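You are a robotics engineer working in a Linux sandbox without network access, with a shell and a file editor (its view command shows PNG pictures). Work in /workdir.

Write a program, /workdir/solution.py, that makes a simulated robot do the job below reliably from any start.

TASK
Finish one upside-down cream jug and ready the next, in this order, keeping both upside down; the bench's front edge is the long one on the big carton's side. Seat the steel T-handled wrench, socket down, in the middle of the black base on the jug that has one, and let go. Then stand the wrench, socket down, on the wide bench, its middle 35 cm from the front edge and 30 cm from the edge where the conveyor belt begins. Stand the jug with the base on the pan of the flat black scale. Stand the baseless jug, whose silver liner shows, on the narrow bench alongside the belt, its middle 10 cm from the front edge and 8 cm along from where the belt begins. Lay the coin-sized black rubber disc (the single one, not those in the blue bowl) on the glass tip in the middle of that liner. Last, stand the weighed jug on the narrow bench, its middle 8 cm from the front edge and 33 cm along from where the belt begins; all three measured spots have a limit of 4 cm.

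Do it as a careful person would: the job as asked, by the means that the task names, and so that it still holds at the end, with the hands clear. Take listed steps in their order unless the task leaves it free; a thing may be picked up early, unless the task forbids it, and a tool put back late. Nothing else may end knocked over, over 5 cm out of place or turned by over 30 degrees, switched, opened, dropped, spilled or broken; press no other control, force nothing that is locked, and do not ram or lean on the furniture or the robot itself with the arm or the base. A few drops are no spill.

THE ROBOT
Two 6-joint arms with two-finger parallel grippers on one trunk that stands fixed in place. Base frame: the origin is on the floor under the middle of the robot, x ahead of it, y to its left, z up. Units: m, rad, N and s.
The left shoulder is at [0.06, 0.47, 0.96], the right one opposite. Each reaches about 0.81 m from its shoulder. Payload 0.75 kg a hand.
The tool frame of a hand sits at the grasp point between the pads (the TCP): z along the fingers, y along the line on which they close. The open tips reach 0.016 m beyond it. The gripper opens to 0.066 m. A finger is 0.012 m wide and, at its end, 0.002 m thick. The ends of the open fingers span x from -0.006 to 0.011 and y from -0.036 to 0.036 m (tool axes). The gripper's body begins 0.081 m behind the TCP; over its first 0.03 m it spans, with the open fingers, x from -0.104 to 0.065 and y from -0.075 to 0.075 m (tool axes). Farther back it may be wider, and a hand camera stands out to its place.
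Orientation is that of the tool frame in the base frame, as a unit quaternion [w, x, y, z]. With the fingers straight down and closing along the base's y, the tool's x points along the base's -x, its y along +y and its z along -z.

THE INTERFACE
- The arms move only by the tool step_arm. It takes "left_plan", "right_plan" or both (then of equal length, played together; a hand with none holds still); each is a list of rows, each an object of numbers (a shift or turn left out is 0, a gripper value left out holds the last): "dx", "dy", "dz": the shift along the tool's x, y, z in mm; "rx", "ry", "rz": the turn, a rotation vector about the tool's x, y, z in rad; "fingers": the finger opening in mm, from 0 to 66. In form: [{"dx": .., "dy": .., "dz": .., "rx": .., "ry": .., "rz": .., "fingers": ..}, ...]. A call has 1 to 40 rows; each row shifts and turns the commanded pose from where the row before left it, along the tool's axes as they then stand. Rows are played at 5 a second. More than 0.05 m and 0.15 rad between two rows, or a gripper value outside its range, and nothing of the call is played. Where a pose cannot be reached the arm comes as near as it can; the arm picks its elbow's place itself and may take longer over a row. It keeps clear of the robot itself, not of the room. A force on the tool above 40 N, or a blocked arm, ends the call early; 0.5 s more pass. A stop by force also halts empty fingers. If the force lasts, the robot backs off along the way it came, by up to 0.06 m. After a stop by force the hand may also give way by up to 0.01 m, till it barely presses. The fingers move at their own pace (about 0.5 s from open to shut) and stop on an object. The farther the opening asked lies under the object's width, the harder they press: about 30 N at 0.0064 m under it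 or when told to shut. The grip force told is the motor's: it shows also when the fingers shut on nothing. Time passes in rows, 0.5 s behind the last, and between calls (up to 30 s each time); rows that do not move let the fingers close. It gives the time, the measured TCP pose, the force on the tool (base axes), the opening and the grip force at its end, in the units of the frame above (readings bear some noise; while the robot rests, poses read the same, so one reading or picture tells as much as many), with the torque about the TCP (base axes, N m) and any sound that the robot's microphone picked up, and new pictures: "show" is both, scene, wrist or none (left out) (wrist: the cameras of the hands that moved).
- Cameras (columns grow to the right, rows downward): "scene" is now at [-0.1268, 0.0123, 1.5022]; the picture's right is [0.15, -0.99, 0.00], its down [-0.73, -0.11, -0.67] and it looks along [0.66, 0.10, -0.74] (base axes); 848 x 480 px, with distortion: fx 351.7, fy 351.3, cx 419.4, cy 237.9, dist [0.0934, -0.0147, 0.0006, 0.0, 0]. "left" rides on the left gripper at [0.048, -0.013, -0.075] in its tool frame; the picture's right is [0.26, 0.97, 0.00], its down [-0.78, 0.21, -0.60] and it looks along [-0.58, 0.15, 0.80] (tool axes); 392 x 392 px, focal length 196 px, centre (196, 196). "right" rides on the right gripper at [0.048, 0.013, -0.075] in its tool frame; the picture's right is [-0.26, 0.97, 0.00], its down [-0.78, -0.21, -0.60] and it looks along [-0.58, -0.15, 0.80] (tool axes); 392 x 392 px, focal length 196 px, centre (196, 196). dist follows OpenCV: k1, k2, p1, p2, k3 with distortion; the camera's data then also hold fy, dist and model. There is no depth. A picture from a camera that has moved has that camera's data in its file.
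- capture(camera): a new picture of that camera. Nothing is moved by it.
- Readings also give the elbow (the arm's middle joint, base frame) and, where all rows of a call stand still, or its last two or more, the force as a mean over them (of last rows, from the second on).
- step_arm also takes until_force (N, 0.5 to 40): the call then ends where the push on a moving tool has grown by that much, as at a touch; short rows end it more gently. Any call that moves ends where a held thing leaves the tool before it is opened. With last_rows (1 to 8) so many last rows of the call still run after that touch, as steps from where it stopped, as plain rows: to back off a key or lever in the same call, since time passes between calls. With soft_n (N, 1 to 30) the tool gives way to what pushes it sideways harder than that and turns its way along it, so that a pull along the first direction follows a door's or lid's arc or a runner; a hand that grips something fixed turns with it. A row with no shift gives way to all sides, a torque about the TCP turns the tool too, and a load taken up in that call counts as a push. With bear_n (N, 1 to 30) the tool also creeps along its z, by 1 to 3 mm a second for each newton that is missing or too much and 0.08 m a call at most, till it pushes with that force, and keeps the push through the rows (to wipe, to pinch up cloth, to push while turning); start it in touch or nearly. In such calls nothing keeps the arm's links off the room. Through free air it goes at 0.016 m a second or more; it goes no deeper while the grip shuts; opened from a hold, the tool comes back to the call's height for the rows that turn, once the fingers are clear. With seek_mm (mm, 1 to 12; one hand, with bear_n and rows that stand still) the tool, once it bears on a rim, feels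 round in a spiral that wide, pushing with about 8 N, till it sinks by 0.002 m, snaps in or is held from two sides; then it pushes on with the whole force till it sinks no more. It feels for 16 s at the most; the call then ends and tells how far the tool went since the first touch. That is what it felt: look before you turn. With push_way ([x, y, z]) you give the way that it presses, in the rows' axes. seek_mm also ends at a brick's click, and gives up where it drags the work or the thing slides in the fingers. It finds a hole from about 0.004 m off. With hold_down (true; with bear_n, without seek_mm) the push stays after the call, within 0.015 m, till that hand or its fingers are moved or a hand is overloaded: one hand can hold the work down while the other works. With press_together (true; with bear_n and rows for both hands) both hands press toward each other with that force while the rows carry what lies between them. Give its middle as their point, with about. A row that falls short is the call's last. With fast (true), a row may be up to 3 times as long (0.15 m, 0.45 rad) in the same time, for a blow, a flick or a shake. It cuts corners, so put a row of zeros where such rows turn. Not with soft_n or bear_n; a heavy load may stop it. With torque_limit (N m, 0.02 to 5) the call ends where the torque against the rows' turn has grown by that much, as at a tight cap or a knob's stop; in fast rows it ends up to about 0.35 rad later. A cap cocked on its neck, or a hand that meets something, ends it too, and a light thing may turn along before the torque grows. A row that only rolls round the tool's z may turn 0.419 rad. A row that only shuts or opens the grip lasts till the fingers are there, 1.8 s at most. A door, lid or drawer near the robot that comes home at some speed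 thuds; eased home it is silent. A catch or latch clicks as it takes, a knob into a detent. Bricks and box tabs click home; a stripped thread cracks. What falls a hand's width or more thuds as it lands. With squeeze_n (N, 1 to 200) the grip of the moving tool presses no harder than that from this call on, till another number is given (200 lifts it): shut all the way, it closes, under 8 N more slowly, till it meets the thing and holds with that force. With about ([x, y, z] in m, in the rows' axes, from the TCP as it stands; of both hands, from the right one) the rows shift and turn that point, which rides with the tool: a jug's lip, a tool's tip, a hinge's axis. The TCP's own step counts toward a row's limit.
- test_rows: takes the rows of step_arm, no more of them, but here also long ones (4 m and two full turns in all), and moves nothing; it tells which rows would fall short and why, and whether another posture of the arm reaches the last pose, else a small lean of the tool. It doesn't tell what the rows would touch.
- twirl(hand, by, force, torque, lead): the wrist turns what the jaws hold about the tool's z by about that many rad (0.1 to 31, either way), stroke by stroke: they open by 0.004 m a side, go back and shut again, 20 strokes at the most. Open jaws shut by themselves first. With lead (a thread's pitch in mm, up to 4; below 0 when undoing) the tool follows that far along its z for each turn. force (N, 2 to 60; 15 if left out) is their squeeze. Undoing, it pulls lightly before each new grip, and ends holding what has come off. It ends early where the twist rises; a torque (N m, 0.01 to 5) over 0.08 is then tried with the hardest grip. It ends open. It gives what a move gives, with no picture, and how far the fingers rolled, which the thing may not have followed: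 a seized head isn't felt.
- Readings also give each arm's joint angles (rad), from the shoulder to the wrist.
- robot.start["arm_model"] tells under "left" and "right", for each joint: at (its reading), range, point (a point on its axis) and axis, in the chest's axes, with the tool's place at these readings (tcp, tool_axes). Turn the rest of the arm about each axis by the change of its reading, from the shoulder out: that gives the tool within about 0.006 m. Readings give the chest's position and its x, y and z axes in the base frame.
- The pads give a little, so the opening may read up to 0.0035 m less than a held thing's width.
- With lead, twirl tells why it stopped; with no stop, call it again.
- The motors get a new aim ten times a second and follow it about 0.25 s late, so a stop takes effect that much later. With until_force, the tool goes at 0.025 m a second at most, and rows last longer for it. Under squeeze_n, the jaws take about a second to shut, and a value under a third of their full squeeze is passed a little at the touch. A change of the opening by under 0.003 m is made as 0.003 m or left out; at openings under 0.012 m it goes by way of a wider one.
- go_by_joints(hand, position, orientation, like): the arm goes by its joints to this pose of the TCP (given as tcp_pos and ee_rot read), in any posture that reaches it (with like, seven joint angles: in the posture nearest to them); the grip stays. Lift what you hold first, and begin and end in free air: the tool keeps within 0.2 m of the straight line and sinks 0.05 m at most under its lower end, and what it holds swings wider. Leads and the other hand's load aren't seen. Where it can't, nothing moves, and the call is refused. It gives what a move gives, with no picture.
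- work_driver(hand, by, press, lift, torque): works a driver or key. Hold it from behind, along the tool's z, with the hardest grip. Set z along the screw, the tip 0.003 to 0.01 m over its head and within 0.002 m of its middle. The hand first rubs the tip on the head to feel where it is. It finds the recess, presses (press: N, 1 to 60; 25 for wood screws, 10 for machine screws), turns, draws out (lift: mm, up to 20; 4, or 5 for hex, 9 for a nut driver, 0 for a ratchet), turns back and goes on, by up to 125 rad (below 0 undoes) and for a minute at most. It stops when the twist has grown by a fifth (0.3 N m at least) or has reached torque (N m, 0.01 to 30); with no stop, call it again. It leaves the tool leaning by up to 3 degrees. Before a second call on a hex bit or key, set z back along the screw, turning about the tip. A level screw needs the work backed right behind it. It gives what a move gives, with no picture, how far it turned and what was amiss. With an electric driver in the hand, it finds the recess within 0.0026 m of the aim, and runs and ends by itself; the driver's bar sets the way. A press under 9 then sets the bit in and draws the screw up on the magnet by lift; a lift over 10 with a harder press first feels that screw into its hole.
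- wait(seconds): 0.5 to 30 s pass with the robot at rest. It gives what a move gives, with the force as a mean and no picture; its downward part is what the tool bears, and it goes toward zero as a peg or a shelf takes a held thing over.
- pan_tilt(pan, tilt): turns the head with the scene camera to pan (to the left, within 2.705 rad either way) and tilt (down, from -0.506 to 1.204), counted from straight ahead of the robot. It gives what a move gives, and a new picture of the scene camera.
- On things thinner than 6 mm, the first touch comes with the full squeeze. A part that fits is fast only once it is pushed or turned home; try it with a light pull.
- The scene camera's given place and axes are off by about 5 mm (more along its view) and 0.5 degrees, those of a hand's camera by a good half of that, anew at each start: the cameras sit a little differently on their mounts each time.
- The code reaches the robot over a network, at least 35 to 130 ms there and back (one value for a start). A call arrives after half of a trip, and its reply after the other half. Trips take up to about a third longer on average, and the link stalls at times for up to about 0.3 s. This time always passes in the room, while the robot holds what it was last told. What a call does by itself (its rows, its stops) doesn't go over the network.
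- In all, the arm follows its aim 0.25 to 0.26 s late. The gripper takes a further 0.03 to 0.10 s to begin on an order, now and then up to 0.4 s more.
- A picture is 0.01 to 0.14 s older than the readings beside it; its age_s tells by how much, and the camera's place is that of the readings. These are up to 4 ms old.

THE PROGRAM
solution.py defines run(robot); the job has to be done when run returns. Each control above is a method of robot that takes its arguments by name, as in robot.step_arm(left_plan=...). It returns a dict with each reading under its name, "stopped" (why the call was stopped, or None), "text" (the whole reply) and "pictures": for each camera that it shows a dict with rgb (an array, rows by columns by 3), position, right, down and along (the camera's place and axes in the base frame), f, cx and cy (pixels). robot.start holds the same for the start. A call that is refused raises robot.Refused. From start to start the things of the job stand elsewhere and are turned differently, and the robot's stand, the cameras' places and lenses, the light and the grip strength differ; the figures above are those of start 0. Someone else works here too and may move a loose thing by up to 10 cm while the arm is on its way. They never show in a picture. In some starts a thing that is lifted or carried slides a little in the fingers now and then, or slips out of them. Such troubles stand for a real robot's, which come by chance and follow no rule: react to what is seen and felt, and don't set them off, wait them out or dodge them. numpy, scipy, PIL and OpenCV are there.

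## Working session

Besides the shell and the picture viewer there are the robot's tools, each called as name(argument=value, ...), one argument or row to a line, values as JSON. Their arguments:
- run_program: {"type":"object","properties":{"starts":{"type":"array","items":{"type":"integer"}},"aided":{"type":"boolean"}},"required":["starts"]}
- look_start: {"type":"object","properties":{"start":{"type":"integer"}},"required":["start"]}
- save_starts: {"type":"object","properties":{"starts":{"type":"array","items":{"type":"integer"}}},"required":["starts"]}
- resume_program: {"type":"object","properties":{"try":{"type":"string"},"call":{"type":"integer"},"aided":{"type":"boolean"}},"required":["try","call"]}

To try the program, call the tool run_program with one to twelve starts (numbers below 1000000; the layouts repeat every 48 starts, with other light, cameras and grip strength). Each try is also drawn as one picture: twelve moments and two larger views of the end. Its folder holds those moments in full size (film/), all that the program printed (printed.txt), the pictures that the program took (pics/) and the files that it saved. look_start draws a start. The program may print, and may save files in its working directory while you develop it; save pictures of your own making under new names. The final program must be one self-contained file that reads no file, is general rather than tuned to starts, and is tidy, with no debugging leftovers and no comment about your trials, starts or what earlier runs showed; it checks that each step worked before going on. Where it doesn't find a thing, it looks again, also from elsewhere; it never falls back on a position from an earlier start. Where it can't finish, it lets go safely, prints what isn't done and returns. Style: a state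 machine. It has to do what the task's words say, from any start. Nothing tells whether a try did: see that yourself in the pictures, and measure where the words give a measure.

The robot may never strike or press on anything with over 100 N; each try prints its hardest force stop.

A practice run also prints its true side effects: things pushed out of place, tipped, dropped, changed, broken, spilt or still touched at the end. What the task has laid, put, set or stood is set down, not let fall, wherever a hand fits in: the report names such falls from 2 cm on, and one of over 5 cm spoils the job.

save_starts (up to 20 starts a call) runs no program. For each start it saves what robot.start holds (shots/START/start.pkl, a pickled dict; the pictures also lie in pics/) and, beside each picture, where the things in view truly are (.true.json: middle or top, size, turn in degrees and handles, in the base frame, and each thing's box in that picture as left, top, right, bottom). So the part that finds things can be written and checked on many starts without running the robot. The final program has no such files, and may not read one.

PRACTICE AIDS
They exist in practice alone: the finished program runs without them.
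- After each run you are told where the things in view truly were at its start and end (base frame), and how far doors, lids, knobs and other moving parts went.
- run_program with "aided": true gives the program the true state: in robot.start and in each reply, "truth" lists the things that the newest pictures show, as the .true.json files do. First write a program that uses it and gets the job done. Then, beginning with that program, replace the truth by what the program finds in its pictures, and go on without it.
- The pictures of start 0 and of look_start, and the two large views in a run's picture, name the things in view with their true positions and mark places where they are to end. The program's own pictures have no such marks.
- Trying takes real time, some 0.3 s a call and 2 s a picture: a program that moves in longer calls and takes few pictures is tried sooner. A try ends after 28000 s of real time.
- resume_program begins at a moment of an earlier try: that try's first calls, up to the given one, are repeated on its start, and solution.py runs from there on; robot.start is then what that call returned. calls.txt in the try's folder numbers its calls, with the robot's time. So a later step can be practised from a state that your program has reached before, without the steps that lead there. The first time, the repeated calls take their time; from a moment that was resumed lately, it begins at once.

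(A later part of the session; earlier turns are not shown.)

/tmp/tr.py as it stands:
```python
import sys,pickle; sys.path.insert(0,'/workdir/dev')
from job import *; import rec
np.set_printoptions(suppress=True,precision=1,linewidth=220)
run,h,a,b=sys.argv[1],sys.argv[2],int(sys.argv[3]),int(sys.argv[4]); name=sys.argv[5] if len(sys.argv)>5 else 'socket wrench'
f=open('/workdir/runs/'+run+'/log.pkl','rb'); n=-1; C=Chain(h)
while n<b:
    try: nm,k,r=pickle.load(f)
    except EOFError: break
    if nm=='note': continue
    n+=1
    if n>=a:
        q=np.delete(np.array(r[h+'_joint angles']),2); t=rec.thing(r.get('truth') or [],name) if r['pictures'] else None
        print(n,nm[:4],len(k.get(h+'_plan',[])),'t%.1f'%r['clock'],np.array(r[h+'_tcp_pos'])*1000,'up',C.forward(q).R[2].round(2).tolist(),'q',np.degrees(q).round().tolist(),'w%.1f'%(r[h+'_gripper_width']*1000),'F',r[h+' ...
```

```bash
cd /workdir && cat src/p6*.py
```

```text
# ---------------------------------------------------------------- the job

SPOTS = {"wrench": (0.35, 0.30), "baseless": (0.10, -0.08), "based": (0.08, -0.33)}
SPOT_LIMIT, HEAD_ERROR = 0.04, 0.008
SPARE_SPOTS = grid([0.07, 0.15, 0.23], np.linspace(-0.33, 0.15, 7))
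SEAT_LIMITS = {"wrench": (0.004, 0.003, 0.09), "disc": (0.003, 0.0025, 0.15)}    # aside, too high, leaning
MOST_TRIES, MOST_NUDGES = 14, 3


class Job(Cell):
    """Each state looks whether its step is done. If so it names the next state, else it acts and looks again."""

    STEPS = {
        "prepare": "getting ready",
        "seat_wrench": "seating the wrench in the base",
        "stand_wrench": "standing the wrench on the wide bench",
        "weigh_jug": "standing the jug with the base on the scale",
        "stand_baseless": "standing the baseless jug on the narrow bench",
        "lay_disc": "laying the disc on the glass tip",
        "stand_weighed": "standing the weighed jug on the narrow bench",
        "look_over": "making sure that all still stands",
    }

    def __init__(self, robot):
        super().__init__(robot)
        self.weighed, self.nudges = False, 0
        self.slants = cycle([0.0, 0.7, -0.7])    # so that looks at the same thing differ

    def run(self):
        state, tries = "prepare", dict.fromkeys(self.STEPS, 0)
        while state in self.STEPS and tries[state] < MOST_TRIES:
            tries[state] += 1
            try:
                if any(arm.load for arm in self.arms.values()):
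                    raise Trouble("a hand is not free")
                state = getattr(self, state)()
                if not tries.get(state):
                    self.tried_holds.clear()
            except Trouble as trouble:
                print(f"Trouble while {self.STEPS[state]}: {trouble}.")
                self.let_go()
        if state == "done":
            print("The job is done.")
        else:
            self.give_up()
            print("Not done: " + "; ".join(list(self.STEPS.values())[list(self.STEPS).index(state):]) + ".")

    # ---- the states

    def prepare(self):
        for arm in self.arms.values():
            if not arm.mount:
                arm.reset()
                self.calibrate(arm)
                self.park(but=self.arms["right"] if arm.hand == "left" else None)
        return "seat_wrench"

    def seat_wrench(self):
        if self.is_seated("wrench"):
            return "stand_wrench"
        self.survey("based", "wrench")
        jug, wrench = self.things["based"], self.things["wrench"]
        seats = [jug @ upright(BasedJug.SEAT * UP, np.pi / 4 + k * np.pi / 2) for k in range(4)]
        goals = [(seat, 0.3 * abs(wrap(seat.yaw() - wrench.yaw())) + self.onward_strain(seat)) for seat in seats]
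        arm, seat = self.fetch("wrench", goals, 0.03)
        self.persist(self.insert, arm, jug.inverse() @ seat)
        return "seat_wrench"

    def stand_wrench(self):
        if self.on_jug("wrench") and "wrench" not in self.riding:
            self.inspect("wrench", afresh=True)
        self.survey("wrench")
        if self.stands_on("wrench", self.spot_of("wrench")):
            return "weigh_jug"
        self.move_to("wrench", self.spot_of("wrench"), 0.028)
        return "stand_wrench"

    def weigh_jug(self):
        if not self.weighed:
            self.survey("based", "scale")
            self.weighed = self.stands_on("based", self.pan())
        if self.weighed:
            return "stand_baseless"
        self.move_to("based", self.pan(), 0.04, [self.spot_of("baseless").p])
        return "weigh_jug"

    def stand_baseless(self):
        self.survey("baseless")
        if self.stands_on("baseless", self.spot_of("baseless")):
            return "lay_disc"
        later = self.spot_of("based").p
        self.move_to("baseless", self.spot_of("baseless"), 0.022, [later, later + 0.07 * LEFT])
        return "stand_baseless"

    def lay_disc(self):
        if self.is_seated("disc"):
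            return "stand_weighed"
        self.nudges += 1
        if "disc" in self.riding and self.nudges <= MOST_NUDGES and self.nudge_disc():
            return "lay_disc"
        self.nudges = 0
        self.survey("baseless", "disc")
        jug = self.things["baseless"]
        goals = [(upright(jug.put(BaselessJug.SEAT * UP), yaw), 0.2 * abs(yaw)) for yaw in ALL_ROUND]
        arm, seat = self.fetch("disc", goals, 0.03)
        self.lay(arm, jug.inverse() @ seat)
        return "lay_disc"

    def stand_weighed(self):
        self.survey("based")
        if self.stands_on("based", self.spot_of("based")):
            return "look_over"
        self.move_to("based", self.spot_of("based"), 0.02)
        return "stand_weighed"

    def look_over(self):
        self.survey(*SPOTS)
        for name, state in zip(SPOTS, ("stand_wrench", "stand_baseless", "stand_weighed")):
            if not self.stands_on(name, self.spot_of(name), slack=HEAD_ERROR):
                return state
        return "done"

    # ---- where things belong

    def spot_of(self, name):
        return self.bench @ upright((*SPOTS[name], 0.0))

    def middle_of(self, name, place):
        """The point of a thing that belongs over the place: on the pan, that is the jug's axis."""
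        return SHAPES[name].middle if place.p[2] < BENCH_HEIGHT + 0.005 else np.zeros(3)

    def stands_on(self, name, place, slack=0.0):
        miss = self.things[name].put(self.middle_of(name, place)) - place.p
        return length(miss[:2]) < SPOT_LIMIT - HEAD_ERROR - length(SHAPES[name].middle) + slack and abs(miss[2]) < 0.05

    def goals(self, name, start, place, later=()):
        """The poses that put a thing on a place, with their costs in turning, crowding and blocking later places."""
        shape, goals = SHAPES[name], []
        is_jug = isinstance(shape, Jug)
        for by in np.linspace(-1.8, 1.8, 19) if is_jug else ALL_ROUND:
            goal = upright(place.p, start.yaw() + by) @ upright(-self.middle_of(name, place))
            way = [upright(start.p + (goal.p - start.p) * s, start.yaw() + by * s) for s in (0.25, 0.5, 0.75)] * is_jug
            room = min(self.clearance(pose.put(shape.skin()) + 0.045 * UP, name) for pose in [*way, goal])
            blocking = sum(max(0.13 - length((goal.put(0.13 * AHEAD) - point)[:2]), 0) for point in later)
            if room > 0.002:
                goals.append((goal, (0.6 if is_jug else 0.1) * abs(by) + 150 * max(0.025 - room, 0) + 20 * blocking))
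        return goals

    def spare_goals(self, name, start):
        """The poses on free bench at which a thing may be left for a while, with their costs."""
        goals = []
        for inward, along in SPARE_SPOTS:
            place = self.bench @ upright((inward, along, 0.0))
            room = self.clearance(place.p + np.outer([0.2], UP), name)
            free = self.clearance(place.put(SHAPES[name].skin()) + 0.005 * UP, name) > 0.012
            if free and ("scale" in self.things or inward < 0.1) and length(place.p - start.p) > 0.05:
                goals += [(goal, cost + 60 * max(0.12 - room, 0) + 4 * abs(along))
                          for goal, cost in self.goals(name, start, place)]
        return goals

    def onward_strain(self, seat):
        """How hard it would be for the left hand to take the wrench from this seat."""
        return min(6.0, *(self.arms["left"].strain(seat @ hold.tool) + hold.cost for hold in HOLDS["wrench"]))

    # ---- moving them

    def fetch(self, name, goals, height):
        """Takes and lifts a thing so that it can go to one of the goals; gives the arm and that goal."""
        choice = self.choose(name, goals)
        chosen = choice or self.choose(name, self.spare_goals(name, self.things[name]))
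        if not chosen:
            self.false_leads += [(name, self.things[name])] * 2 * (name == "disc")
            raise Trouble(f"no hand can take the {name} where it has to go")
        arm, hold, goal = chosen
        self.take(arm, name, hold)
        self.lift(arm, height)
        if not choice:
            self.carry(arm, goal)
            raise Trouble(f"the {name} had to be set down elsewhere for a better hold")
        return arm, goal

    def move_to(self, name, place, height, later=()):
        goals = self.goals(name, self.things[name], place, later)
        arm, goal = self.fetch(name, goals, height)
        self.persist(self.carry, arm, [*self.easiest(arm, goals), goal][0])

    def easiest(self, arm, goals):
        """The goals at which this hand can best leave its load, as that now sits in the fingers."""
        costs = [(cost + self.placing_cost(arm, self.holding(arm, goal.shifted(arm.offset)), arm.load.name), goal)
                 for goal, cost in goals]
        return leading([(-cost, goal) for cost, goal in costs if cost < np.inf], 3)

    def persist(self, action, arm, target):
        """Tries an action with a load again while that is still held, after a new look at the things."""
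        for _ in range(2):
            try:
                return action(arm, target)
            except Trouble as trouble:
                if not arm.holds():
                    raise
                print(f"Trouble with the {arm.load.name}: {trouble}.")
                self.lift_clear(arm)
                if action != self.carry:
                    self.survey(JUG_OF[arm.load.name])
        return action(arm, target)

    def compare(self, arm, seat, extent=0.004):
        """Measures the load and its jug in one picture; gives the seat's pose, and the load's in the seat's frame."""
        view = arm.look()
        self.check_load(arm, view)
        if arm.load.is_askew:
            raise Trouble(f"the {arm.load.name} sits askew in the fingers")
        seat = self.measure(arm, JUG_OF[arm.load.name], extent, view) @ seat
        return seat, seat.inverse() @ arm.tool() @ arm.load.pose

    def steer(self, arm, seat, height, speed=0.04):
        """Moves the load to a height over its seat, which is given in the jug's frame."""
        jug = self.things[JUG_OF[arm.load.name]].shifted(arm.offset)
        arm.move(self.holding(arm, jug @ seat @ upright(height * UP)), speed=speed)

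    def hover(self, arm, seat, lip):
        """Steers the load by the camera till it hangs true over its seat's lip; gives the way on to the seat."""
        self.steer(arm, seat, lip + 0.007)
        for _ in range(10):
            place, miss = self.compare(arm, seat)
            way = place.R @ -miss.p
            if length(way[:2]) > 0.005 or not 0.002 < miss.p[2] - lip < 0.014 or length(turn_of(miss.R)) > 0.035:
                self.steer(arm, seat, lip + 0.007)
            elif length(way[:2]) > 0.001:
                arm.inch(way * [1, 1, 0])
            else:
                return way
        raise Trouble(f"the {arm.load.name} does not come to rest over its seat")

    def offer(self, arm, seat, lip):
        """Lowers the load into its seat till it is held up; gives the height that it then has over the seat."""
        way = self.hover(arm, seat, lip)
        bottom = arm.tool().p[2] + way[2]
        arm.inch(way + 0.002 * UP, lip - 0.001)
        return arm.tool().p[2] - bottom

    def insert(self, arm, seat):
        """Steers the held wrench into the base, each attempt a little beside the last, and lets it go."""
        over = self.holding(arm, self.things["based"].shifted(arm.offset) @ seat @ upright(0.045 * UP))
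        self.travel(arm, over.shifted(over.R @ [-0.012, 0.05 * SIDE[arm.hand], 0.0]), then=over)
        self.compare(arm, seat, 0.04)
        self.steer(arm, seat, 0.03, speed=0.06)
        self.compare(arm, seat, 0.012)
        for attempt in range(5):
            self.offer(arm, seat @ upright(0.0007 * np.sqrt(attempt) * heading(2.4 * attempt)), BasedJug.LIP)
            miss = self.compare(arm, seat)[1]
            if miss.p[2] + Wrench.OUTER * length(miss.tilt()) < BasedJug.LIP - 0.003:
                arm.touch_down(0.004, 0.012)
                return self.release(arm)
            arm.rise(0.01)
        raise Trouble("the wrench does not go into the base")

    def lay(self, arm, seat):
        """Steers the held disc onto the glass tip and lets it go."""
        jug = self.things["baseless"].shifted(arm.offset)
        tool = self.holding(arm, jug @ seat)
        self.travel(arm, self.vantage(arm, tool, jug.put(Jug.top * UP), 0.25), then=tool)
        self.compare(arm, seat, 0.04)
        self.steer(arm, seat, 0.045, speed=0.08)
        self.compare(arm, seat, 0.012)
        self.steer(arm, seat, 0.025)
        for _ in range(3):
            if self.offer(arm, seat, BaselessJug.LIP) < BaselessJug.LIP + 0.001:
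                return self.release(arm)
        raise Trouble("the disc does not come down on the tip")

    def nudge_disc(self):
        """Pushes a disc that leans on the glass tip home, by shutting the fingers part way along its slope."""
        lying = self.riding["disc"]
        aside, downhill = length(lying.p[:2]), unit(lying.R[:, 2] * [1, 1, 0])
        if aside > Disc.RADIUS or length(lying.tilt()) < 0.2:
            return False
        self.riding["disc"] = upright(BaselessJug.SEAT * UP - 0.002 * (downhill + UP), bearing(downhill))
        self.things["disc"] = self.things["baseless"] @ self.riding["disc"]
        holds = [hold._replace(opening=min(hold.opening + 2 * aside, WIDE_OPEN))
                 for hold in HOLDS["disc"] if abs(hold.tool.R[0, 1]) > 0.99]
        choice = self.choose("disc", [(self.things["disc"], 0.0)], holds)
        if choice:
            arm, hold, _ = choice
            self.approach(arm, "disc", hold)
            arm.grip(0.028, hold.force)
            self.withdraw(arm, hold.opening)
        return bool(choice)

    def inspect(self, name, afresh):
        """Looks how a thing lies on its jug, from where the hand is or afresh; gives its pose in the seat's frame."""
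        under, height = JUG_OF[name], SHAPES[JUG_OF[name]].SEAT * UP
        self.riding.pop(name, None)
        if afresh:
            self.survey(under)
        point = self.things[under].put(height)
        arm = min(self.arms.values(), key=lambda arm: length((arm.shoulder if afresh else arm.tool().p) - point))
        if afresh:
            above = fingers_down(point, bearing(point - arm.shoulder) + next(self.slants), 0.2)
            self.travel(arm, self.vantage(arm, above, point + arm.offset, 0.18 if name == "disc" else 0.21))
        with suppress(Trouble):
            view = arm.look()
            jug = self.measure(arm, under, 0.04 if afresh else 0.012, view)
            seat = upright(jug.put(height), self.things[name].yaw())
            seen = find_resting(view, SHAPES[name], seat)
            if seen.share > 0.6 and seen.count > 35:
                self.riding[name], self.things[name] = jug.inverse() @ seen.pose, seen.pose.shifted(-arm.offset)
                return seat.inverse() @ seen.pose
        return None

    def is_seated(self, name):
        """Whether a thing lies in its seat; where the first look leaves doubt, a second one decides."""
        for afresh in (False, True):
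            miss = self.on_jug(name) and self.inspect(name, afresh)
            if miss:
                worst = np.max(np.array([length(miss.p[:2]), miss.p[2], length(miss.tilt())]) / SEAT_LIMITS[name])
                if worst < 1:
                    self.riding[name] = upright(self.riding[name].p - miss.p[2] * UP, self.riding[name].yaw())
                if not 1 <= worst < 2:
                    return worst < 1
        return False

    def let_go(self):
        """Sets down what a hand still holds on free bench, and frees the hands."""
        self.riding.clear()
        for arm in self.arms.values():
            if arm.holds() and self.is_stranded(arm):
                with suppress(Trouble):
                    self.set_down(arm, 0.08)
            if arm.holds():
                self.lift_clear(arm)
            for goal in self.refuges(arm) if arm.holds() else ():
                if arm.holds():
                    with suppress(Trouble):
                        self.carry(arm, goal)
            with suppress(Trouble):
                if arm.load and not arm.holds():
                    self.unload(arm)
                if not arm.load and arm.tool().p[2] < HIGH:
                    arm.grip(max(arm.width(), 0.04))
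                    arm.move(backed(arm.tool(), 0.05), speed=0.06)
                    arm.reset()

    def is_stranded(self, arm):
        """Whether the load hangs low over free bench, too far out to be carried off."""
        pose = (arm.tool() @ arm.load.pose).shifted(-arm.offset)
        below = upright((*pose.p[:2], BENCH_HEIGHT), pose.yaw())
        return (arm.is_overdrawn(arm.joints()) and pose.p[2] < BENCH_HEIGHT + 0.08
                and self.clearance(below.put(arm.load.shape.skin())) > 0.005)

    def refuges(self, arm):
        """The best poses at which this hand can leave its load."""
        name, origin = arm.load.name, arm.load.origin.shifted(-arm.offset)
        now = (arm.tool() @ arm.load.pose).shifted(-arm.offset)
        goals = self.spare_goals(name, now)
        if name == "wrench":
            goals += self.goals(name, now, self.spot_of(name))
        if origin.p[2] < BENCH_HEIGHT + 0.05:
            goals.append((upright(origin.p, origin.yaw()), -5.0))
        return self.easiest(arm, goals)

    def give_up(self):
        """Lowers what could not be put aside where it is, and takes the hands away."""
        for arm in self.arms.values():
            if arm.holds():
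                with suppress(Trouble):
                    self.set_down(arm, 0.4)
        with suppress(Trouble):
            self.park()


def run(robot):
    Job(robot).run()
```

```bash
cd /workdir && cat src/p5*.py src/p4*.py
```

```text
# ---------------------------------------------------------------- looking and handling

SHAPES = {"based": BasedJug(), "baseless": BaselessJug(), "stack": Stack(), "wrench": Wrench(), "disc": Disc(),
          "scale": Scale()}
JUG_OF = {"wrench": "based", "disc": "baseless"}
BENCH_HEIGHT = 0.72
GAZES = [(0.0, 0.8), (0.25, 0.7), (-0.25, 0.9)]
LOOKOUTS = [("right", 0.22, -0.3), ("right", 0.2, -0.12), ("right", 0.2, -0.48),
            ("left", 0.25, 0.1), ("left", 0.3, 0.32)]
# For the left hand: x, y, z, yaw and lean of poses that put the fingers before various backgrounds.
BACKDROPS = [(0.38, 0.3, 1.16, -0.5, 0.2), (0.38, 0.5, 1.2, 0.0, 1.05), (0.28, 0.52, 1.15, 0.0, 0.1),
             (0.4, 0.35, 1.16, 0.5, 0.2), (0.38, 0.5, 1.2, -0.4, 0.9), (0.42, 0.25, 1.16, -1.0, 0.4)]
HEAD_SPREAD = [0.02, 0.02, 0.015, 0.005, 0.005, 0.1]
HAND_SPREAD = [0.02, 0.02, 0.015, 0.04, 0.04, 0.06]
CLOSE_SPREAD = [0.006, 0.006, 0.004, 0.012, 0.012, 0.01]


class Cell:
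    """The robot at the bench: where the things are, and how they are found, taken and set down.

    Poses are kept as the head's camera finds them; each arm adds its own offset."""

    def __init__(self, robot):
        self.link = Link(robot)
        self.arms = {hand: Arm(self.link, hand) for hand in SIDE}
        self.bench = None
        self.things = {}           # the poses of those that no hand holds
        self.riding = {}           # the poses, in its frame, of those that were seen to lie on a jug
        self.false_leads = []      # names and poses of things that a hand did not find there
        self.tried_holds = []

    def holder(self, name):
        return next((arm for arm in self.arms.values() if arm.load and arm.load.name == name), None)

    def on_jug(self, name):
        return name in self.things and self.things[name].p[2] > BENCH_HEIGHT + 0.1

    def pan(self):
        return self.things["scale"] @ upright(Scale.middle + Scale.top * UP)

    # ---- the head's camera

    def head_views(self):
        """Pictures from one gaze after another, each brought in line with the bench."""
        for pan, tilt in GAZES:
            view = View(self.link.call("pan_tilt", pan=pan, tilt=tilt)["pictures"]["scene"])
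            near = self.bench or upright((0.33, 0.0, BENCH_HEIGHT))
            extent = (0.03, 0.03, 0.0) if self.bench else (0.2, 0.32, 0.0)
            seen = find(view, Bench(), near, extent, [0.02, 0.02, 0.0005, 0.002, 0.002, 0.05])
            if seen:
                self.bench = self.bench or upright(seen.pose.p, seen.pose.yaw())
                view.pose = self.bench @ upright(seen.pose.p, seen.pose.yaw()).inverse() @ view.pose
                yield view

    def unblocked(self, view, name, pose, offset=0.0):
        """The view less the things that may hide the named one at the pose, and less its lookalikes."""
        def distance(key, at):
            return length(at.put(SHAPES[key].top * UP) - view.pose.p)

        others = [(key, at.shifted(offset)) for key, at in self.things.items() if key != name]
        hiding = [(SHAPES[key], at) for key, at in others if at.p[2] + SHAPES[key].top > pose.p[2] + 0.05
                  and (name == "disc" or distance(key, at) < distance(name, pose))]
        leads = [at.shifted(offset) for key, at in self.false_leads if key == name]
        lookalikes = [(SHAPES[name], at) for at in leads if sum(length(at.p - other.p) < 0.02 for other in leads) > 1]
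        return view.without(*hiding, *lookalikes)

    def spot_in(self, view, name, near, extent, swing):
        """The pose of a thing in the head's picture, slid along the line of sight to the height of near."""
        shape, view = SHAPES[name], self.unblocked(view, name, near)
        seen = find(view, shape, near, (*extent, 0), HEAD_SPREAD, swing, 5 if extent[0] > 0.1 else 2)
        if not seen or seen.share < 0.55:
            return None
        middle, eye = seen.pose.put(shape.top / 2 * UP), view.pose.p
        middle = eye + (middle - eye) * (near.p[2] + shape.top / 2 - eye[2]) / (middle[2] - eye[2])
        if any(SHAPES[key].gap(at.local(middle)) < -0.025 for key, at in self.things.items() if key != name):
            return None
        return upright(middle - shape.top / 2 * UP, seen.pose.yaw())

    def spot(self, view, name):
        """Looks where the thing was left, and then all over the bench."""
        places = [(self.things[name], (0.03, 0.03), 0.2)] if name in self.things and not self.on_jug(name) else []
        if name == "wrench" and "based" in self.things:
            places.append((self.things["based"].shifted(BasedJug.SEAT * UP), (0.02, 0.02), np.pi))
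        if name == "based" and "scale" in self.things:
            places.append((self.pan(), (0.04, 0.04), np.pi))
        places.append((self.bench @ upright((0.24, 0.0, 0.0)), (0.24, 0.48 if name == "disc" else 0.56), np.pi))
        for place in places:
            pose = self.spot_in(view, name, *place)
            if pose:
                self.things[name] = pose
                return True
        return False

    def survey(self, *needed):
        """Finds the tall things and the needed ones anew; what the head misses, the hands look for."""
        self.park()
        missing = [name for name in SHAPES if (name in needed or SHAPES[name].top > 0.05)
                   and not self.holder(name) and name not in self.riding]
        for view in self.head_views():
            missing = [name for name in missing if not self.spot(view, name)]
            if not set(missing) & set(needed):
                break
        if not self.bench:
            raise Trouble("the bench is not in sight")
        for name in set(missing) & set(needed):
            self.hunt(name)
        for name, pose in self.riding.items():
            self.things[name] = self.things[JUG_OF[name]] @ pose

    # ---- the hands' cameras

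    def calibrate(self, arm):
        """Measures the camera's mount against the fingers, which show best in a blend of several pictures."""
        pictures, sightings, side = [arm.picture()], [], SIDE[arm.hand]
        stated = arm.read_pose().inverse() @ camera_of(pictures[0])
        for x, y, z, yaw, lean in BACKDROPS:
            self.travel(arm, fingers_down((x, y * side, z), yaw * side, lean))
            newest = arm.picture()
            sightings += [find_fingers([newest, *others], stated, arm.width())
                          for count in range(3) for others in combinations(pictures, count)]
            pictures.append(newest)
            best = max(sightings, key=Sighting.merit)
            if best.share > 0.9:
                break
        if best.share < 0.7:
            raise Trouble(f"the {arm.hand} camera does not show the fingers")
        arm.mount = best.pose.inverse() @ stated

    def vantage(self, arm, tool, point, distance):
        """A pose like the tool's, with the wrist bent the same way, from which the point shows above the fingers."""
        toward, options = unit(np.cross(tool.R[:, 2], (point - arm.shoulder) * [1, 1, 0])), []
        like = arm.solve(tool)
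        for lean, share in grid([0.0, 0.15, 0.3, 0.45], [1.0, 0.85, 0.7]):
            R = turn(lean * toward) @ tool.R
            pose = Pose(point - R @ (arm.mount.p + share * distance * np.array([-0.17, 0.0, 1.0])), R)
            cost = arm.strain(pose, like) + 4 * lean + 8 * (1 - share)
            if cost < 12 and self.room(arm, arm.solve(pose, like)) > 0.015:
                options.append((-cost, pose))
        return leading(options, 1)[0] if options else backed(tool, 0.09)

    def hunt(self, name):
        """Looks for a thing from above, from one place after another."""
        for hand, *place in LOOKOUTS:
            arm = self.arms[hand]
            near = (self.bench @ upright((*place, 0.0))).shifted(arm.offset)
            self.park(but=arm)
            self.travel(arm, self.vantage(arm, fingers_down(near.p, -0.3 * SIDE[hand], 0.15), near.p, 0.46))
            view = self.unblocked(arm.look(), name, near, arm.offset)
            seen = find(view, SHAPES[name], near, (0.15, 0.15, 0), HAND_SPREAD, np.pi, 5)
            if seen and seen.share > 0.55 and (name != "wrench" or seen.count > 100):
                pose = seen.pose if name == "disc" else arm.level(seen.pose)
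                self.things[name] = upright((*(pose.p - arm.offset)[:2], BENCH_HEIGHT), pose.yaw())
                return
        self.false_leads.clear()
        if JUG_OF.get(name) in self.things:    # the next look goes to its jug
            self.things[name] = self.things[JUG_OF[name]].shifted(SHAPES[JUG_OF[name]].SEAT * UP)
        raise Trouble(f"the {name} is not to be found")

    def measure(self, arm, name, extent, view=None):
        """The pose of a thing as this hand finds it, up to extent from where it is thought to be.

        What lies on a jug is measured together with that jug."""
        view = self.unblocked(view or arm.look(), name, self.things[name].shifted(arm.offset), arm.offset)
        if arm.load:
            view = view.without((arm.load.shape, arm.tool() @ arm.load.pose))
        if name not in self.riding:
            return self.locate(arm, name, SHAPES[name], extent, view)
        shape, swing = (WrenchedJug(self.riding[name]), 0.12) if name == "wrench" else (BaselessJug(), 0.0)
        pose = self.locate(arm, JUG_OF[name], shape, extent, view, swing) @ self.riding[name]
        self.things[name] = pose.shifted(-arm.offset)
        return pose

    def locate(self, arm, name, shape, extent, view, swing=0.12):
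        """Finds an upright thing in a hand's picture and corrects that arm's offset.

        It also corrects the skew where all of the thing shows large: the disc from near, the others from afar,
        and a jug from just above it."""
        near, far, is_disc = self.things[name].shifted(arm.offset), extent > 0.02, name == "disc"
        spread, swaying = np.array(HAND_SPREAD if far else CLOSE_SPREAD), far and not is_disc
        if not isinstance(shape, Jug):
            spread[3:] = np.maximum(spread[3:], [0.07, 0.07, 0.05] if is_disc else [0.04, 0.04, 0.05])
        elif arm.is_laden():
            spread[3:5] = np.maximum(spread[3:5], 0.02)
        extents = (extent, extent, 0.018 if swaying else min(extent, 0.01))
        seen = find(view, shape, near, extents, spread, swing * far, 3 if far else 2, 0.07 * swaying)
        if not seen:
            self.false_leads += [(name, self.things[name])] * (far and is_disc)
            raise Trouble(f"the {name} is not where it was")
        if far != is_disc or arm.is_laden():
            pose = arm.level(seen.pose)
        else:
            pose = seen.pose.turned(-seen.pose.tilt(), seen.pose.put(shape.top * UP))
        arm.offset = pose.p - self.things[name].p
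        self.things[name] = upright(self.things[name].p, pose.yaw())
        return pose

    def check_load(self, arm, view=None):
        """Makes sure that the hand still holds its load, and measures how that sits in the fingers.

        A load that has swung too far to be levelled keeps its former turn: it rights itself when it is set down."""
        load, tool = arm.load, arm.tool()
        if not arm.holds():
            raise Trouble(f"the {load.name} has slipped from the fingers")
        seen = find_held(view or arm.look(), load.shape, tool, tool @ load.pose)
        if seen.share > load.shape.held_share and seen.count >= 15:
            pose = tool.inverse() @ seen.pose
            is_askew = length((load.hold.tool @ pose).tilt()) > load.hold.play
            arm.load = load._replace(pose=Pose(pose.p, load.pose.R) if is_askew else pose, is_askew=is_askew)

    # ---- getting about

    def clearance(self, points, but=None):
        rooms = [SHAPES[name].room(pose.local(points)).min() for name, pose in self.things.items() if name != but]
        return min([*rooms, points[:, 2].min() - BENCH_HEIGHT + 0.01])

    def room(self, arm, q):
        """The least distance of the arm, its fingers and its load from the things and the bench."""
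        tool = arm.tool(q)
        points = [arm.body(q), tool.put(grid([0.004], [-0.04, 0.0, 0.04], [0.016, -0.03]))]
        if arm.load:
            points.append((tool @ arm.load.pose).put(arm.load.shape.skin()))
        return self.clearance(np.vstack(points) - arm.offset)

    def raised(self, arm, q, height, least):
        """Joint angles with the tool lifted to a height, and drawn in by least or as far as the reach needs."""
        tool = arm.tool(q)
        inward = unit((arm.shoulder - tool.p) * [1, 1, 0])
        for d in np.arange(least, 0.26, 0.02) if height > tool.p[2] else ():
            high = arm.solve(tool.shifted((height - tool.p[2]) * UP + d * inward), q)
            if margin(high) > 0.06 and arm.stretch(high) < (max(0.54, arm.stretch(q) - 0.005) if arm.load else 0.57):
                return high
        return q

    def routes(self, arm, start, end):
        """Lists of joint angles that lead from start to end, the lowest first, each with the room that it may lack."""
        bends_over = bool(start[4] * end[4] < 0)
        for share in (0.85, 0.7, 0.55) if arm.is_overdrawn(start) or (arm.is_laden() and bends_over) else ():
            swivelled = np.r_[end[0], start[1:]]
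            drawn_in = swivelled + share * (end - swivelled)
            drawn_in[1] = max(drawn_in[1], start[1])
            drawn_in = arm.oriented(drawn_in, arm.forward(end).R, end)
            straight = [np.r_[swivelled[:3], q[3], 0.0, q[5]] for q in (start, drawn_in)]    # keeps the load level
            yield [start, swivelled, *straight * bends_over, drawn_in, end], 0.018
        low = max(arm.tool(q).p[2] for q in (start, end)) + 0.03
        heights = [(0, 0), (0, low), (low, low), (0, HIGH), (HIGH, 0), (HIGH, HIGH), (HIGH + 0.08, HIGH + 0.08)]
        for (out, home), inward in product(heights, (0.0, 0.06, 0.12)):
            yield [start, self.raised(arm, start, out, inward), self.raised(arm, end, home, inward), end], 0.0
        for inward in (0.0, 0.03, 0.06):    # by steps, so as to keep to a straight line in a gap between the jugs
            out, home = ([self.raised(arm, q, HIGH - below, inward * (1 - 3 * below)) for below in (0.24, 0.12, 0.0)]
                         for q in (start, end))
            yield [start, *out, *home[::-1], end], 0.0

    def travel(self, arm, goal, then=None):
        """Goes to a pose in free air, over the things if they are in the way, in a posture that suits the next."""
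        start, end, routes = arm.joints(), arm.solve(goal, arm.solve(then or goal)), []
        if margin(end) < 0.01:
            raise Trouble(f"the {arm.hand} arm cannot reach {np.round(goal.p, 2)}")
        for stops, allowed in self.routes(arm, start, end):
            path = [start] + [q for a, b in zip(stops, stops[1:]) if a is not b
                              for q in arm.swung(a, b, 0.16 if arm.load else 0.25)]
            rooms, places = np.array([self.room(arm, q) for q in path]), np.array([arm.tool(q).p for q in path])
            from_ends = [rooms[k] - 0.004 + 0.15 * length(places - places[k]) for k in (0, -1)]
            routes.append(((np.minimum(np.minimum(*from_ends), 0.035) - rooms).max(), len(routes), path[1:]))
            if routes[-1][0] <= allowed:
                break
        lack, _, path = min(routes)
        if lack > 0.02:
            raise Trouble(f"the {arm.hand} arm has no free way")
        arm.swing(path, fingers=WIDE_OPEN if not arm.load and rooms[0] > 0.01 else None)

    def park(self, but=None):
        for arm in self.arms.values():
            rest = fingers_down((0.28, 0.52 * SIDE[arm.hand], 1.15), 0.0, 0.1)
            if arm.load:
                rest = Pose(rest.p, turn(wrap(-bearing(-arm.tool().R[:, 0])) * UP) @ arm.tool().R)
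            if arm is not but and length(arm.tool().p - rest.p) > 0.04:
                self.travel(arm, rest)

    # ---- taking and setting down

    def choose(self, name, goals, holds=None):
        """The arm, hold and goal that suit best, or None. The goals come as (pose, cost)."""
        pose, options = self.things[name], []
        for arm in self.arms.values():
            tried = [hold.tool for *who, hold in self.tried_holds if who == [arm, name]]
            for hold in holds or HOLDS[name]:
                tool = pose.shifted(arm.offset) @ hold.tool
                _, sloping, leaning = tool.R[2] - hold.tool.R[2]
                cost = hold.cost + arm.strain(tool) + 15 * abs(sloping) + 8 * max(leaning, 0)
                if cost < 14:
                    cost += 0.3 * arm.strain(backed(tool, 0.07)) + self.lifting_cost(arm, tool, name)
                if cost < 14:
                    cost += 0.5 * min(sum(length(turn_of(other.R.T @ hold.tool.R)) < 0.3 for other in tried), 3)
                    options.append((cost + self.crowding(arm, tool, name), arm, hold))
        best, choice = 28.0, None
        for cost, arm, hold in sorted(options, key=lambda option: option[0]):
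            for goal, extra in goals:
                if cost + extra < best:
                    tool = goal.shifted(arm.offset) @ hold.tool
                    total = cost + extra + self.placing_cost(arm, tool, name, best - cost - extra)
                    if total < best:
                        best, choice = total, (arm, hold, goal)
        return choice

    def lifting_cost(self, arm, tool, name):
        """From the bench, a load has to be lifted by the shoulder, which is too weak with the wrist far out."""
        beyond = -1.0 if name == "disc" or self.on_jug(name) else arm.wrist_reach(arm.solve(tool)) - LIFTING_REACH
        return 0.3 * arm.strain(tool.shifted(0.04 * UP)) + 100 * max(beyond + 0.03, 0) + 500 * max(beyond, 0)

    def placing_cost(self, arm, tool, name, enough=np.inf):
        cost = arm.strain(tool) + 0.3 * arm.strain(tool.shifted(0.04 * UP))
        return cost + 0.3 * arm.strain(backed(tool, 0.06)) + self.crowding(arm, tool, name) if cost < enough else cost

    def crowding(self, arm, tool, name):
        room = self.clearance(arm.body(arm.solve(tool)) - arm.offset, name)
        return np.inf if room < 0.006 else 100 * max(0.035 - room, 0)

    def approach(self, arm, name, hold):
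        """Brings the open fingers round a thing; gives its pose."""
        shape, pose = SHAPES[name], self.things[name].shifted(arm.offset)
        self.tried_holds.append((arm, name, hold))
        self.park(but=arm)
        distance = 0.27 if isinstance(shape, Jug) else 0.22
        self.travel(arm, self.vantage(arm, pose @ hold.tool, pose.put(shape.top * UP), distance), then=pose @ hold.tool)
        pose = self.measure(arm, name, 0.04)
        self.travel(arm, backed(pose @ hold.tool, 0.06), then=pose @ hold.tool)
        pose = self.measure(arm, name, 0.012)
        arm.move(backed(pose @ hold.tool, 0.04), fingers=hold.opening)
        if name == "disc":
            return self.straddle_disc(arm, hold)
        arm.settle(backed(pose @ hold.tool, 0.04), 0.003)
        arm.move(backed(pose @ hold.tool, 0.008), speed=0.05)
        arm.settle(pose @ hold.tool, 0.002)
        arm.relax()
        return pose

    def take(self, arm, name, hold):
        pose = self.approach(arm, name, hold)
        held = arm.tool().inverse() @ pose
        width = arm.grip(0.0, hold.force)
        if name == "wrench" and width > hold.widths[1]:    # only the fingers' tips have got it
            arm.grip(hold.opening)
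            arm.settle(backed(arm.tool(), -0.012), 0.002)
            arm.relax()
            width = arm.grip(0.0, hold.force)
        if not hold.widths[0] <= width <= hold.widths[1]:
            raise Trouble(f"the fingers did not shut on the {name} as they should")
        held = held.shifted((hold.tool.inverse().p - held.p) * LEFT + (name == "disc") * 0.0012 * held.R[:, 2])
        arm.load = Load(name, SHAPES[name].gripped(width, held.R[1]), hold, held, pose, width, arm.sag.copy())
        self.things.pop(name)
        self.riding.pop(name, None)

    def straddle_disc(self, arm, hold):
        """Stands the open fingers' tips beside the disc, on what it lies on; gives the disc's pose."""
        pose = self.measure(arm, "disc", 0.008)
        for press in (0.008, 0.009, 0.01, 0.011):
            arm.move((pose @ hold.tool).shifted(0.012 * UP), speed=0.04)
            arm.move((pose @ hold.tool).shifted(0.005 * UP), speed=0.03)
            arm.send([arm.aim.shifted(-press * UP)])
            arm.relax()
            pose = self.measure(arm, "disc", 0.006)
            back, aside, deep = (pose @ hold.tool).local(arm.tool().p)
            if -0.003 < back < 0.002 and abs(aside) < 0.0025 and deep > -0.0008:
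                break
        return pose

    def holding(self, arm, pose):
        """The tool's pose that puts the load at the given one."""
        return pose @ arm.load.pose.inverse()

    def lift(self, arm, height):
        origin = arm.load.origin
        arm.rise(height)
        self.check_load(arm)
        lack = origin.p[2] + height - (arm.tool() @ arm.load.pose).p[2]
        if isinstance(arm.load.shape, Jug):
            arm.move(self.holding(arm, upright(origin.p + height * UP, origin.yaw())), speed=0.05)
        elif lack > 0.006:
            arm.rise(lack)
        if (arm.tool() @ arm.load.pose).p[2] < origin.p[2] + 0.3 * height:
            self.set_down(arm, height)
            raise Trouble(f"the {arm.hand} arm cannot lift in this posture")

    def lift_clear(self, arm):
        """Lifts the load off what it may touch."""
        skin = (arm.tool() @ arm.load.pose).put(arm.load.shape.skin())
        if self.clearance(skin - arm.offset) < 0.014:
            with suppress(Trouble):
                arm.rise(0.028)

    def carry(self, arm, goal):
        """Takes the load to its goal and sets it down: a jug low over the bench, the others over what is in the way."""
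        goal = goal.shifted(arm.offset)
        if isinstance(arm.load.shape, Jug):
            self.glide(arm, goal, max(goal.p[2], arm.load.origin.p[2]) + 0.02)
        else:
            self.travel(arm, self.holding(arm, goal.shifted(0.04 * UP)), then=self.holding(arm, goal))
        for height in (0.02, 0.012):
            self.check_load(arm)
            arm.move(self.holding(arm, goal.shifted(height * UP)), speed=0.04)
        self.set_down(arm, 0.04)

    def glide(self, arm, goal, height):
        """Carries the load upright and in a straight line, at the given level of its foot."""
        start = arm.tool() @ arm.load.pose
        yaw, by = start.yaw(), wrap(goal.yaw() - start.yaw())
        way = [upright((*(start.p + (goal.p - start.p) * s)[:2], height), yaw + by * s) for s in np.arange(1, 6) / 5]
        arm.move(*[self.holding(arm, pose) for pose in way], speed=0.08)

    def set_down(self, arm, most):
        if not arm.touch_down(0.008 if isinstance(arm.load.shape, Jug) else 0.005, most):
            raise Trouble(f"nothing is under the {arm.load.name}")
        self.release(arm)

    def unload(self, arm):
        """Notes the load as standing on what is under it: its jug, the scale or the bench."""
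        name, pose = arm.load.name, (arm.tool() @ arm.load.pose).shifted(-arm.offset)
        foot = np.r_[pose.p[:2], BENCH_HEIGHT]
        if name in JUG_OF and length((foot - self.things[JUG_OF[name]].p)[:2]) < Jug.RIM:
            foot[2] += SHAPES[JUG_OF[name]].SEAT
        elif "scale" in self.things and SHAPES["scale"].room(self.things["scale"].local(foot)) < 0:
            foot[2] += Scale.top
        self.things[name] = upright(foot, pose.yaw())
        arm.load, arm.sag = None, arm.load.sag

    def release(self, arm):
        opening = arm.load.hold.opening + arm.load.hold.parting
        self.unload(arm)
        self.withdraw(arm, opening)

    def withdraw(self, arm, opening):
        """Opens the fingers and draws them back the way they came."""
        tool = arm.tool()
        arm.relax()
        arm.grip(opening)
        arm.move(backed(tool, 0.02), speed=0.04)
        with suppress(Trouble):
            arm.move(backed(tool, 0.06))


# ---------------------------------------------------------------- ways of holding the things

class Hold(NamedTuple):
    tool: Pose       # in the thing's frame
    opening: float   # of the fingers on the way in
    widths: tuple    # least and most that they may read when shut on it
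    cost: float
    force: float = 200.0
    play: float = np.pi    # how far the thing may swing in it and still be handled well
    parting: float = 0.0   # how much wider the fingers open on the way out


class Load(NamedTuple):
    name: str
    shape: Shape
    hold: Hold
    pose: Pose       # in the tool's frame
    origin: Pose     # where it was taken
    width: float     # of the fingers on it
    sag: np.ndarray  # of the arm without it
    is_askew: bool = False


def backed(tool, distance):
    return tool.shifted(-distance * tool.R[:, 2])


def pinch(point, yaw, lean, x=0.004):
    """Fingers down with their tips at the point: the tips' middle, or the place x on them."""
    tool = fingers_down(point, yaw, lean)
    return tool.shifted(-tool.R @ [x, 0.0, 0.016])


def wrench_holds():
    """On the rod: from above at its middle, or next to the socket and nearly level, so that it does not swing round."""
    for yaw in (0.0, np.pi):
        for lean in (0.25, 0.35, 0.5):
            tool = fingers_down(Wrench.ROD_HEIGHT * UP, yaw, lean)
            yield Hold(tool.shifted(-tool.R @ [0.002, 0.0, -0.005]), 0.03, (0.004, 0.012), 2 * abs(lean - 0.35))
        for side, slant, lean in grid([1, -1], np.linspace(-0.45, 0.45, 7), [1.15, 1.25, 1.35]):
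            rod, z = heading(yaw), fingers_down(np.zeros(3), yaw + side * np.pi / 2 + slant, lean).R[:, 2]
            y = unit(np.cross(rod, z))
            tool = Pose(0.055 * rod + Wrench.ROD_HEIGHT * UP + 0.008 * z, np.column_stack([np.cross(y, z), y, z]))
            yield Hold(tool, 0.04, (0.002, 0.0085), 2 + 2 * abs(slant) + 25 * (1.35 - lean), play=0.2, parting=0.018)


def rim_holds(radius, depth, azimuths, opening, widths):
    """Across a ring or a wall, the fingers leaning along it."""
    for azimuth, side, lean in grid(azimuths, [1, -1], [0.0, 0.15, 0.3, 0.45, 0.6]):
        tool = pinch(radius * heading(azimuth) + depth * UP, azimuth + side * np.pi / 2, lean)
        yield Hold(tool, opening, widths, 10 * (lean - 0.1) ** 2)


def disc_holds():
    """Lightly across its rim, for the rubber gives, with the tips' lower corners beside its middle."""
    for yaw, lean in grid(ALL_ROUND, [0.1, 0.2, 0.3, 0.45, 0.6]):
        yield Hold(pinch(np.zeros(3), yaw, lean, 0.008), 0.042, (0.019, 0.031), 12 * (lean - 0.22) ** 2, 4.0, 0.24)


HOLDS = {
    "wrench": list(wrench_holds()),
    "based": list(rim_holds(0.048, BasedJug.SEAT + 0.003, [np.pi / 4 + k * np.pi / 2 + d for k in range(4)
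                                                             for d in (-0.3, 0.0, 0.3)], 0.044, (0.017, 0.027))),
    "baseless": list(rim_holds(0.074, Jug.top - 0.03, np.arange(1, 16) * np.pi / 8, 0.036, (0.0012, 0.008))),
    "disc": list(disc_holds()),
}
```

```bash
cd /workdir && grep -v ' S ' runs/041_start50/out.txt | cut -c1-190 | sed -n '1,200p' | grep -n -A45 'stand_wrench' | head -60; ./py /tmp/tr.py 041_start50 left 58 82 socket
```

```text
44:#57 stand_wrench t=101.3 socket w [ 429. -122. 1000.] y-146 t0 z0.964; based va [433. -98. 841.] y78 t0 z0.72; baseless [560. 133. 841.] y-1 t0 z0.72; rubber t [ 430. -210.  724.] y-90 t0 z0
45-  #59-59 choose left z [0.25, -0.94, -0.22] p [ 482.7 -105.6 1028.6] q [46.1 42.3 61.1 88.1 28.4 -1. ] dyaw 75 q [  9.9  56.6  89.   13.7 -43.5  86. ] cpu 0.1
46-  #61 find H WrenchedJug 0.68/212 [ 433.5 -127.1  719.6] yaw 72.6 tilt [ 1.  -4.6] d [-18.9  -3.4  -1.2]
47-  #63 find H WrenchedJug 0.63/168 [ 410.6 -124.7  717.6] yaw 73.4 tilt [0.8 0.7] d [ 5.8  4.9 -3.5]
48-  #59-70 take w 7.2 off [-19.6   0.   -2.5] skew [-0.2  1.1 -4.6] held-nominal [0.2 0.2 0.2] cpu 2.0
49-  #73 held H Wrench 0.79/115 [ 425.4 -129.1  982.6] yaw 31.2 tilt [ 3.5 -2.8] d [ 5.4 -2.4 -1.7]
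50-  #72-73 check_load w 7.2 socket w [ 432. -125. 1025.] y-147 t3 z0.984 cpu 2.0
51-  #76 REFUSED go_by_joints it found no way there; nothing moved
52-  #76 STOP stretch 0.555 go_by_joints was refused: it found no way there; nothing moved
53-  #77 STOP stretch 0.545 the left arm was stopped: stopped in row 22 (left hand): the held thing left the tool; the commanded pose is now the measured one
54-Trouble while standing the wrench on the wide bench: the left arm was stopped: stopped in row 22 (left hand): the held thing left the tool; the commanded pose is now the measured one.
55-#77 let_go t=148.8 
56-  #79-80 by_joints [ 10.1  29.9  80.1   8.  -13.   89. ] [ 10.   29.9  80.2   8.2 -12.9  88.8] t 153.7 cpu 0.0
57:#80 stand_wrench t=153.7 based va [433. -98. 841.] y78 t0 z0.72; baseless [560. 133. 841.] y-1 t0 z0.72; rubber t [ 430. -210.  724.] y-90 t0 z0.72
58-  #81-82 by_joints [ 4.3 16.7 84.5  6.8 13.7 63.9] [ 4.4 18.3 84.1  6.3 14.  64.5] t 155.8 cpu 0.0
59-  #84-84 choose None cpu 0.0
60-  #84-84 choose None cpu 0.0
61-Trouble while standing the wrench on the wide bench: no hand can take the wrench where it has to go.
62-#84 let_go t=161.2 
63:#84 stand_wrench t=161.2 based va [433. -98. 841.] y78 t0 z0.72; baseless [560. 133. 841.] y-1 t0 z0.72; rubber t [ 430. -210.  724.] y-90 t0 z0.72
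64-  #85-85 choose None cpu 0.0
65-  #85-85 choose None cpu 0.0
66-Trouble while standing the wrench on the wide bench: no hand can take the wrench where it has to go.
67-#85 let_go t=163.2 
68:#85 stand_wrench t=163.2 based va [433. -98. 841.] y78 t0 z0.72; baseless [560. 133. 841.] y-1 t0 z0.72; rubber t [ 430. -210.  724.] y-90 t0 z0.72
69-  #86-86 choose None cpu 0.0
70-  #86-86 choose None cpu 0.0
71-Trouble while standing the wrench on the wide bench: no hand can take the wrench where it has to go.
72-#86 let_go t=164.5 
73:#86 stand_wrench t=164.5 based va [433. -98. 841.] y78 t0 z0.72; baseless [560. 133. 841.] y-1 t0 z0.72; rubber t [ 430. -210.  724.] y-90 t0 z0.72
74-  #87-87 choose None cpu 0.0
75-  #87-87 choose None cpu 0.0
76-Trouble while standing the wrench on the wide bench: no hand can take the wrench where it has to go.
77-#87 let_go t=165.8 
78:#87 stand_wrench t=165.8 based va [433. -98. 841.] y78 t0 z0.72; baseless [560. 133. 841.] y-1 t0 z0.72; rubber t [ 430. -210.  724.] y-90 t0 z0.72
79-  #88-88 choose None cpu 0.0
80-  #88-88 choose None cpu 0.0
81-Trouble while standing the wrench on the wide bench: no hand can take the wrench where it has to go.
82-#88 let_go t=167.2 
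83:#88 stand_wrench t=167.2 based va [433. -98. 841.] y78 t0 z0.72; baseless [560. 133. 841.] y-1 t0 z0.72; rubber t [ 430. -210.  724.] y-90 t0 z0.72
84-  #89-89 choose None cpu 0.0
85-  #89-89 choose None cpu 0.0
86-Trouble while standing the wrench on the wide bench: no hand can take the wrench where it has to go.
87-#89 let_go t=168.5 
88:#89 stand_wrench t=168.5 based va [433. -98. 841.] y78 t0 z0.72; baseless [560. 133. 841.] y-1 t0 z0.72; rubber t [ 430. -210.  724.] y-90 t0 z0.72
89-  #90-90 choose None cpu 0.0
90-  #90-90 choose None cpu 0.0
91-Trouble while standing the wrench on the wide bench: no hand can take the wrench where it has to go.
92-#90 let_go t=169.8 
93:#90 stand_wrench t=169.8 based va [433. -98. 841.] y78 t0 z0.72; baseless [560. 133. 841.] y-1 t0 z0.72; rubber t [ 430. -210.  724.] y-90 t0 z0.72
94-  #91-91 choose None cpu 0.0
95-  #91-91 choose None cpu 0.0
96-Trouble while standing the wrench on the wide bench: no hand can take the wrench where it has to go.
97-#91 let_go t=171.2 
98:#91 stand_wrench t=171.2 based va [433. -98. 841.] y78 t0 z0.72; baseless [560. 133. 841.] y-1 t0 z0.72; rubber t [ 430. -210.  724.] y-90 t0 z0.72
99-  #92-92 choose None cpu 0.0
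100-  #92-92 choose None cpu 0.0
101-Trouble while standing the wrench on the wide bench: no hand can take the wrench where it has to go.
102-#92 let_go t=172.6 
103:#92 stand_wrench t=172.6 based va [433. -98. 841.] y78 t0 z0.72; baseless [560. 133. 841.] y-1 t0 z0.72; rubber t [ 430. -210.  724.] y-90 t0 z0.72
58 step 0 t109.1 [ 275.8  519.4 1151.5] up [-0.1, -0.0, -0.99] q [-14.0, -27.0, 98.0, 2.0, 103.0, -14.0] w66.0 F [0.9, 0.8, -0.8]  
59 pan_ 0 t110.2 [ 275.7  519.4 1151.5] up [-0.1, -0.0, -0.99] q [-14.0, -27.0, 98.0, 2.0, 103.0, -14.0] w66.0 F [0.9, 0.2, -0.5]  
60 step 23 t115.6 [ 405.9   15.5 1043.3] up [0.06, -0.97, -0.23] q [42.0, 15.0, 104.0, 110.0, 35.0, -28.0] w66.0 F [-2.7, 4.0, 3.5]  
61 step 1 t116.4 [ 405.6   15.8 1042.7] up [0.07, -0.97, -0.23] q [42.0, 15.0, 104.0, 109.0, 35.0, -28.0] w66.0 F [-1.2, 2.9, 3.0]  
62 step 9 t120.6 [ 447.8  -57.4 1038.6] up [-0.01, -0.98, -0.22] q [44.0, 31.0, 80.0, 97.0, 34.0, -18.0] w66.0 F [2.1, -3.1, 5.6]  
63 step 1 t121.4 [ 447.9  -57.5 1038.1] up [-0.01, -0.98, -0.22] q [44.0, 31.0, 80.0, 97.0, 34.0, -18.0] w66.0 F [2.4, -2.3, 5.9]  
64 step 3 t122.7 [ 457.6  -69.8 1031.7] up [-0.01, -0.98, -0.22] q [44.0, 34.0, 76.0, 97.0, 33.0, -17.0] w39.9 F [-15.3, 15.7, 0.2]  
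65 step 2 t123.7 [ 456.4  -71.1 1037.5] up [-0.02, -0.98, -0.21] q [45.0, 34.0, 76.0, 98.0, 33.0, -18.0] w39.9 F [7.2, -5.1, -7.4]  
66 step 6 t125.4 [ 463.2 -101.4 1024.5] up [-0.01, -0.98, -0.22] q [47.0, 40.0, 67.0, 92.0, 30.0, -11.0] w39.9 F [-14.8, 16.2, 1.8]  
67 step 3 t126.6 [ 464.2 -109.4 1024.1] up [-0.01, -0.98, -0.22] q [47.0, 41.0, 64.0, 90.0, 30.0, -8.0] w39.9 F [-14.5, 17.0, 1.7]  
68 step 2 t127.6 [ 464.1 -109.5 1026. ] up [-0.02, -0.98, -0.22] q [47.0, 41.0, 64.0, 91.0, 30.0, -9.0] w39.9 F [13.7, -12.3, -4.7]  
69 step 1 t128.3 [ 464.6 -109.7 1028. ] up [-0.02, -0.98, -0.21] q [47.0, 41.0, 64.0, 92.0, 30.0, -10.0] w39.9 F [9.8, -10.9, -0.3]  
70 step 6 t130.3 [ 464.6 -109.  1026. ] up [-0.03, -0.98, -0.21] q [47.0, 41.0, 64.0, 91.0, 30.0, -10.0] w7.2 F [10.1, -8.4, 0.4]  
71 step 7 t132.3 [ 467.3 -113.4 1050.3] up [-0.05, -0.97, -0.22] q [47.0, 41.0, 59.0, 82.0, 31.0, -2.0] w7.2 F [-0.3, -2.9, -14.8]  
72 step 1 t133.1 [ 467.1 -113.3 1050.7] up [-0.06, -0.97, -0.22] q [47.0, 41.0, 59.0, 82.0, 31.0, -2.0] w7.2 F [2.6, -4.1, -8.2]  
73 step 1 t133.9 [ 467.1 -113.2 1050.8] up [-0.06, -0.97, -0.22] q [47.0, 41.0, 59.0, 82.0, 31.0, -2.0] w7.2 F [3.1, -5.3, -8.4]  
74 step 3 t137.2 [ 468.  -113.5 1055.1] up [-0.07, -0.97, -0.22] q [47.0, 41.0, 58.0, 80.0, 31.0, -0.0] w7.2 F [2.4, -3.4, -15.5]  
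75 step 1 t137.9 [ 467.6 -113.4 1056.9] up [-0.08, -0.97, -0.22] q [47.0, 41.0, 58.0, 81.0, 31.0, -1.0] w7.2 F [12.2, -14.8, -5.2]  
76 step 22 t143.0 [ 775.9  318.2 1060.3] up [-0.15, -0.97, -0.19] q [9.0, 41.0, 58.0, 81.0, 10.0, -1.0] w7.2 F [8.1, -0.8, -8.5]  
77 step 22 t148.8 [ 781.9  347.6 1029.8] up [0.1, -0.98, -0.16] q [10.0, 42.0, 63.0, 11.0, -6.0, 85.0] w0.0 F [-14.5, 0.3, -3.1] STOP 
78 step 6 t150.7 [ 782.1  347.8 1030.9] up [0.11, -0.98, -0.16] q [10.0, 42.0, 63.0, 12.0, -6.0, 84.0] w39.9 F [0.3, 1.3, 0.9]  
79 step 8 t152.9 [ 731.7  357.3 1062.4] up [0.11, -0.99, -0.12] q [10.0, 30.0, 80.0, 8.0, -13.0, 89.0] w39.9 F [23.7, -3.4, -0.3]  
80 go_b 0 t153.7 [ 731.5  357.5 1062.2] up [0.11, -0.99, -0.13] q [10.0, 30.0, 80.0, 8.0, -13.0, 89.0] w39.9 F [8.6, -0.6, 3.5]  
81 step 1 t154.5 [ 730.5  359.6 1053.9] up [0.08, -0.98, -0.16] q [10.0, 30.0, 81.0, 9.0, -11.0, 87.0] w66.0 F [21.9, -3.4, -2.7]  
82 go_b 0 t155.8 [ 680.5  416.9 1073.4] up [-0.29, -0.85, -0.44] q [4.0, 18.0, 84.0, 6.0, 14.0, 65.0] w66.0 F [20.5, -2.7, -1.2]  
```

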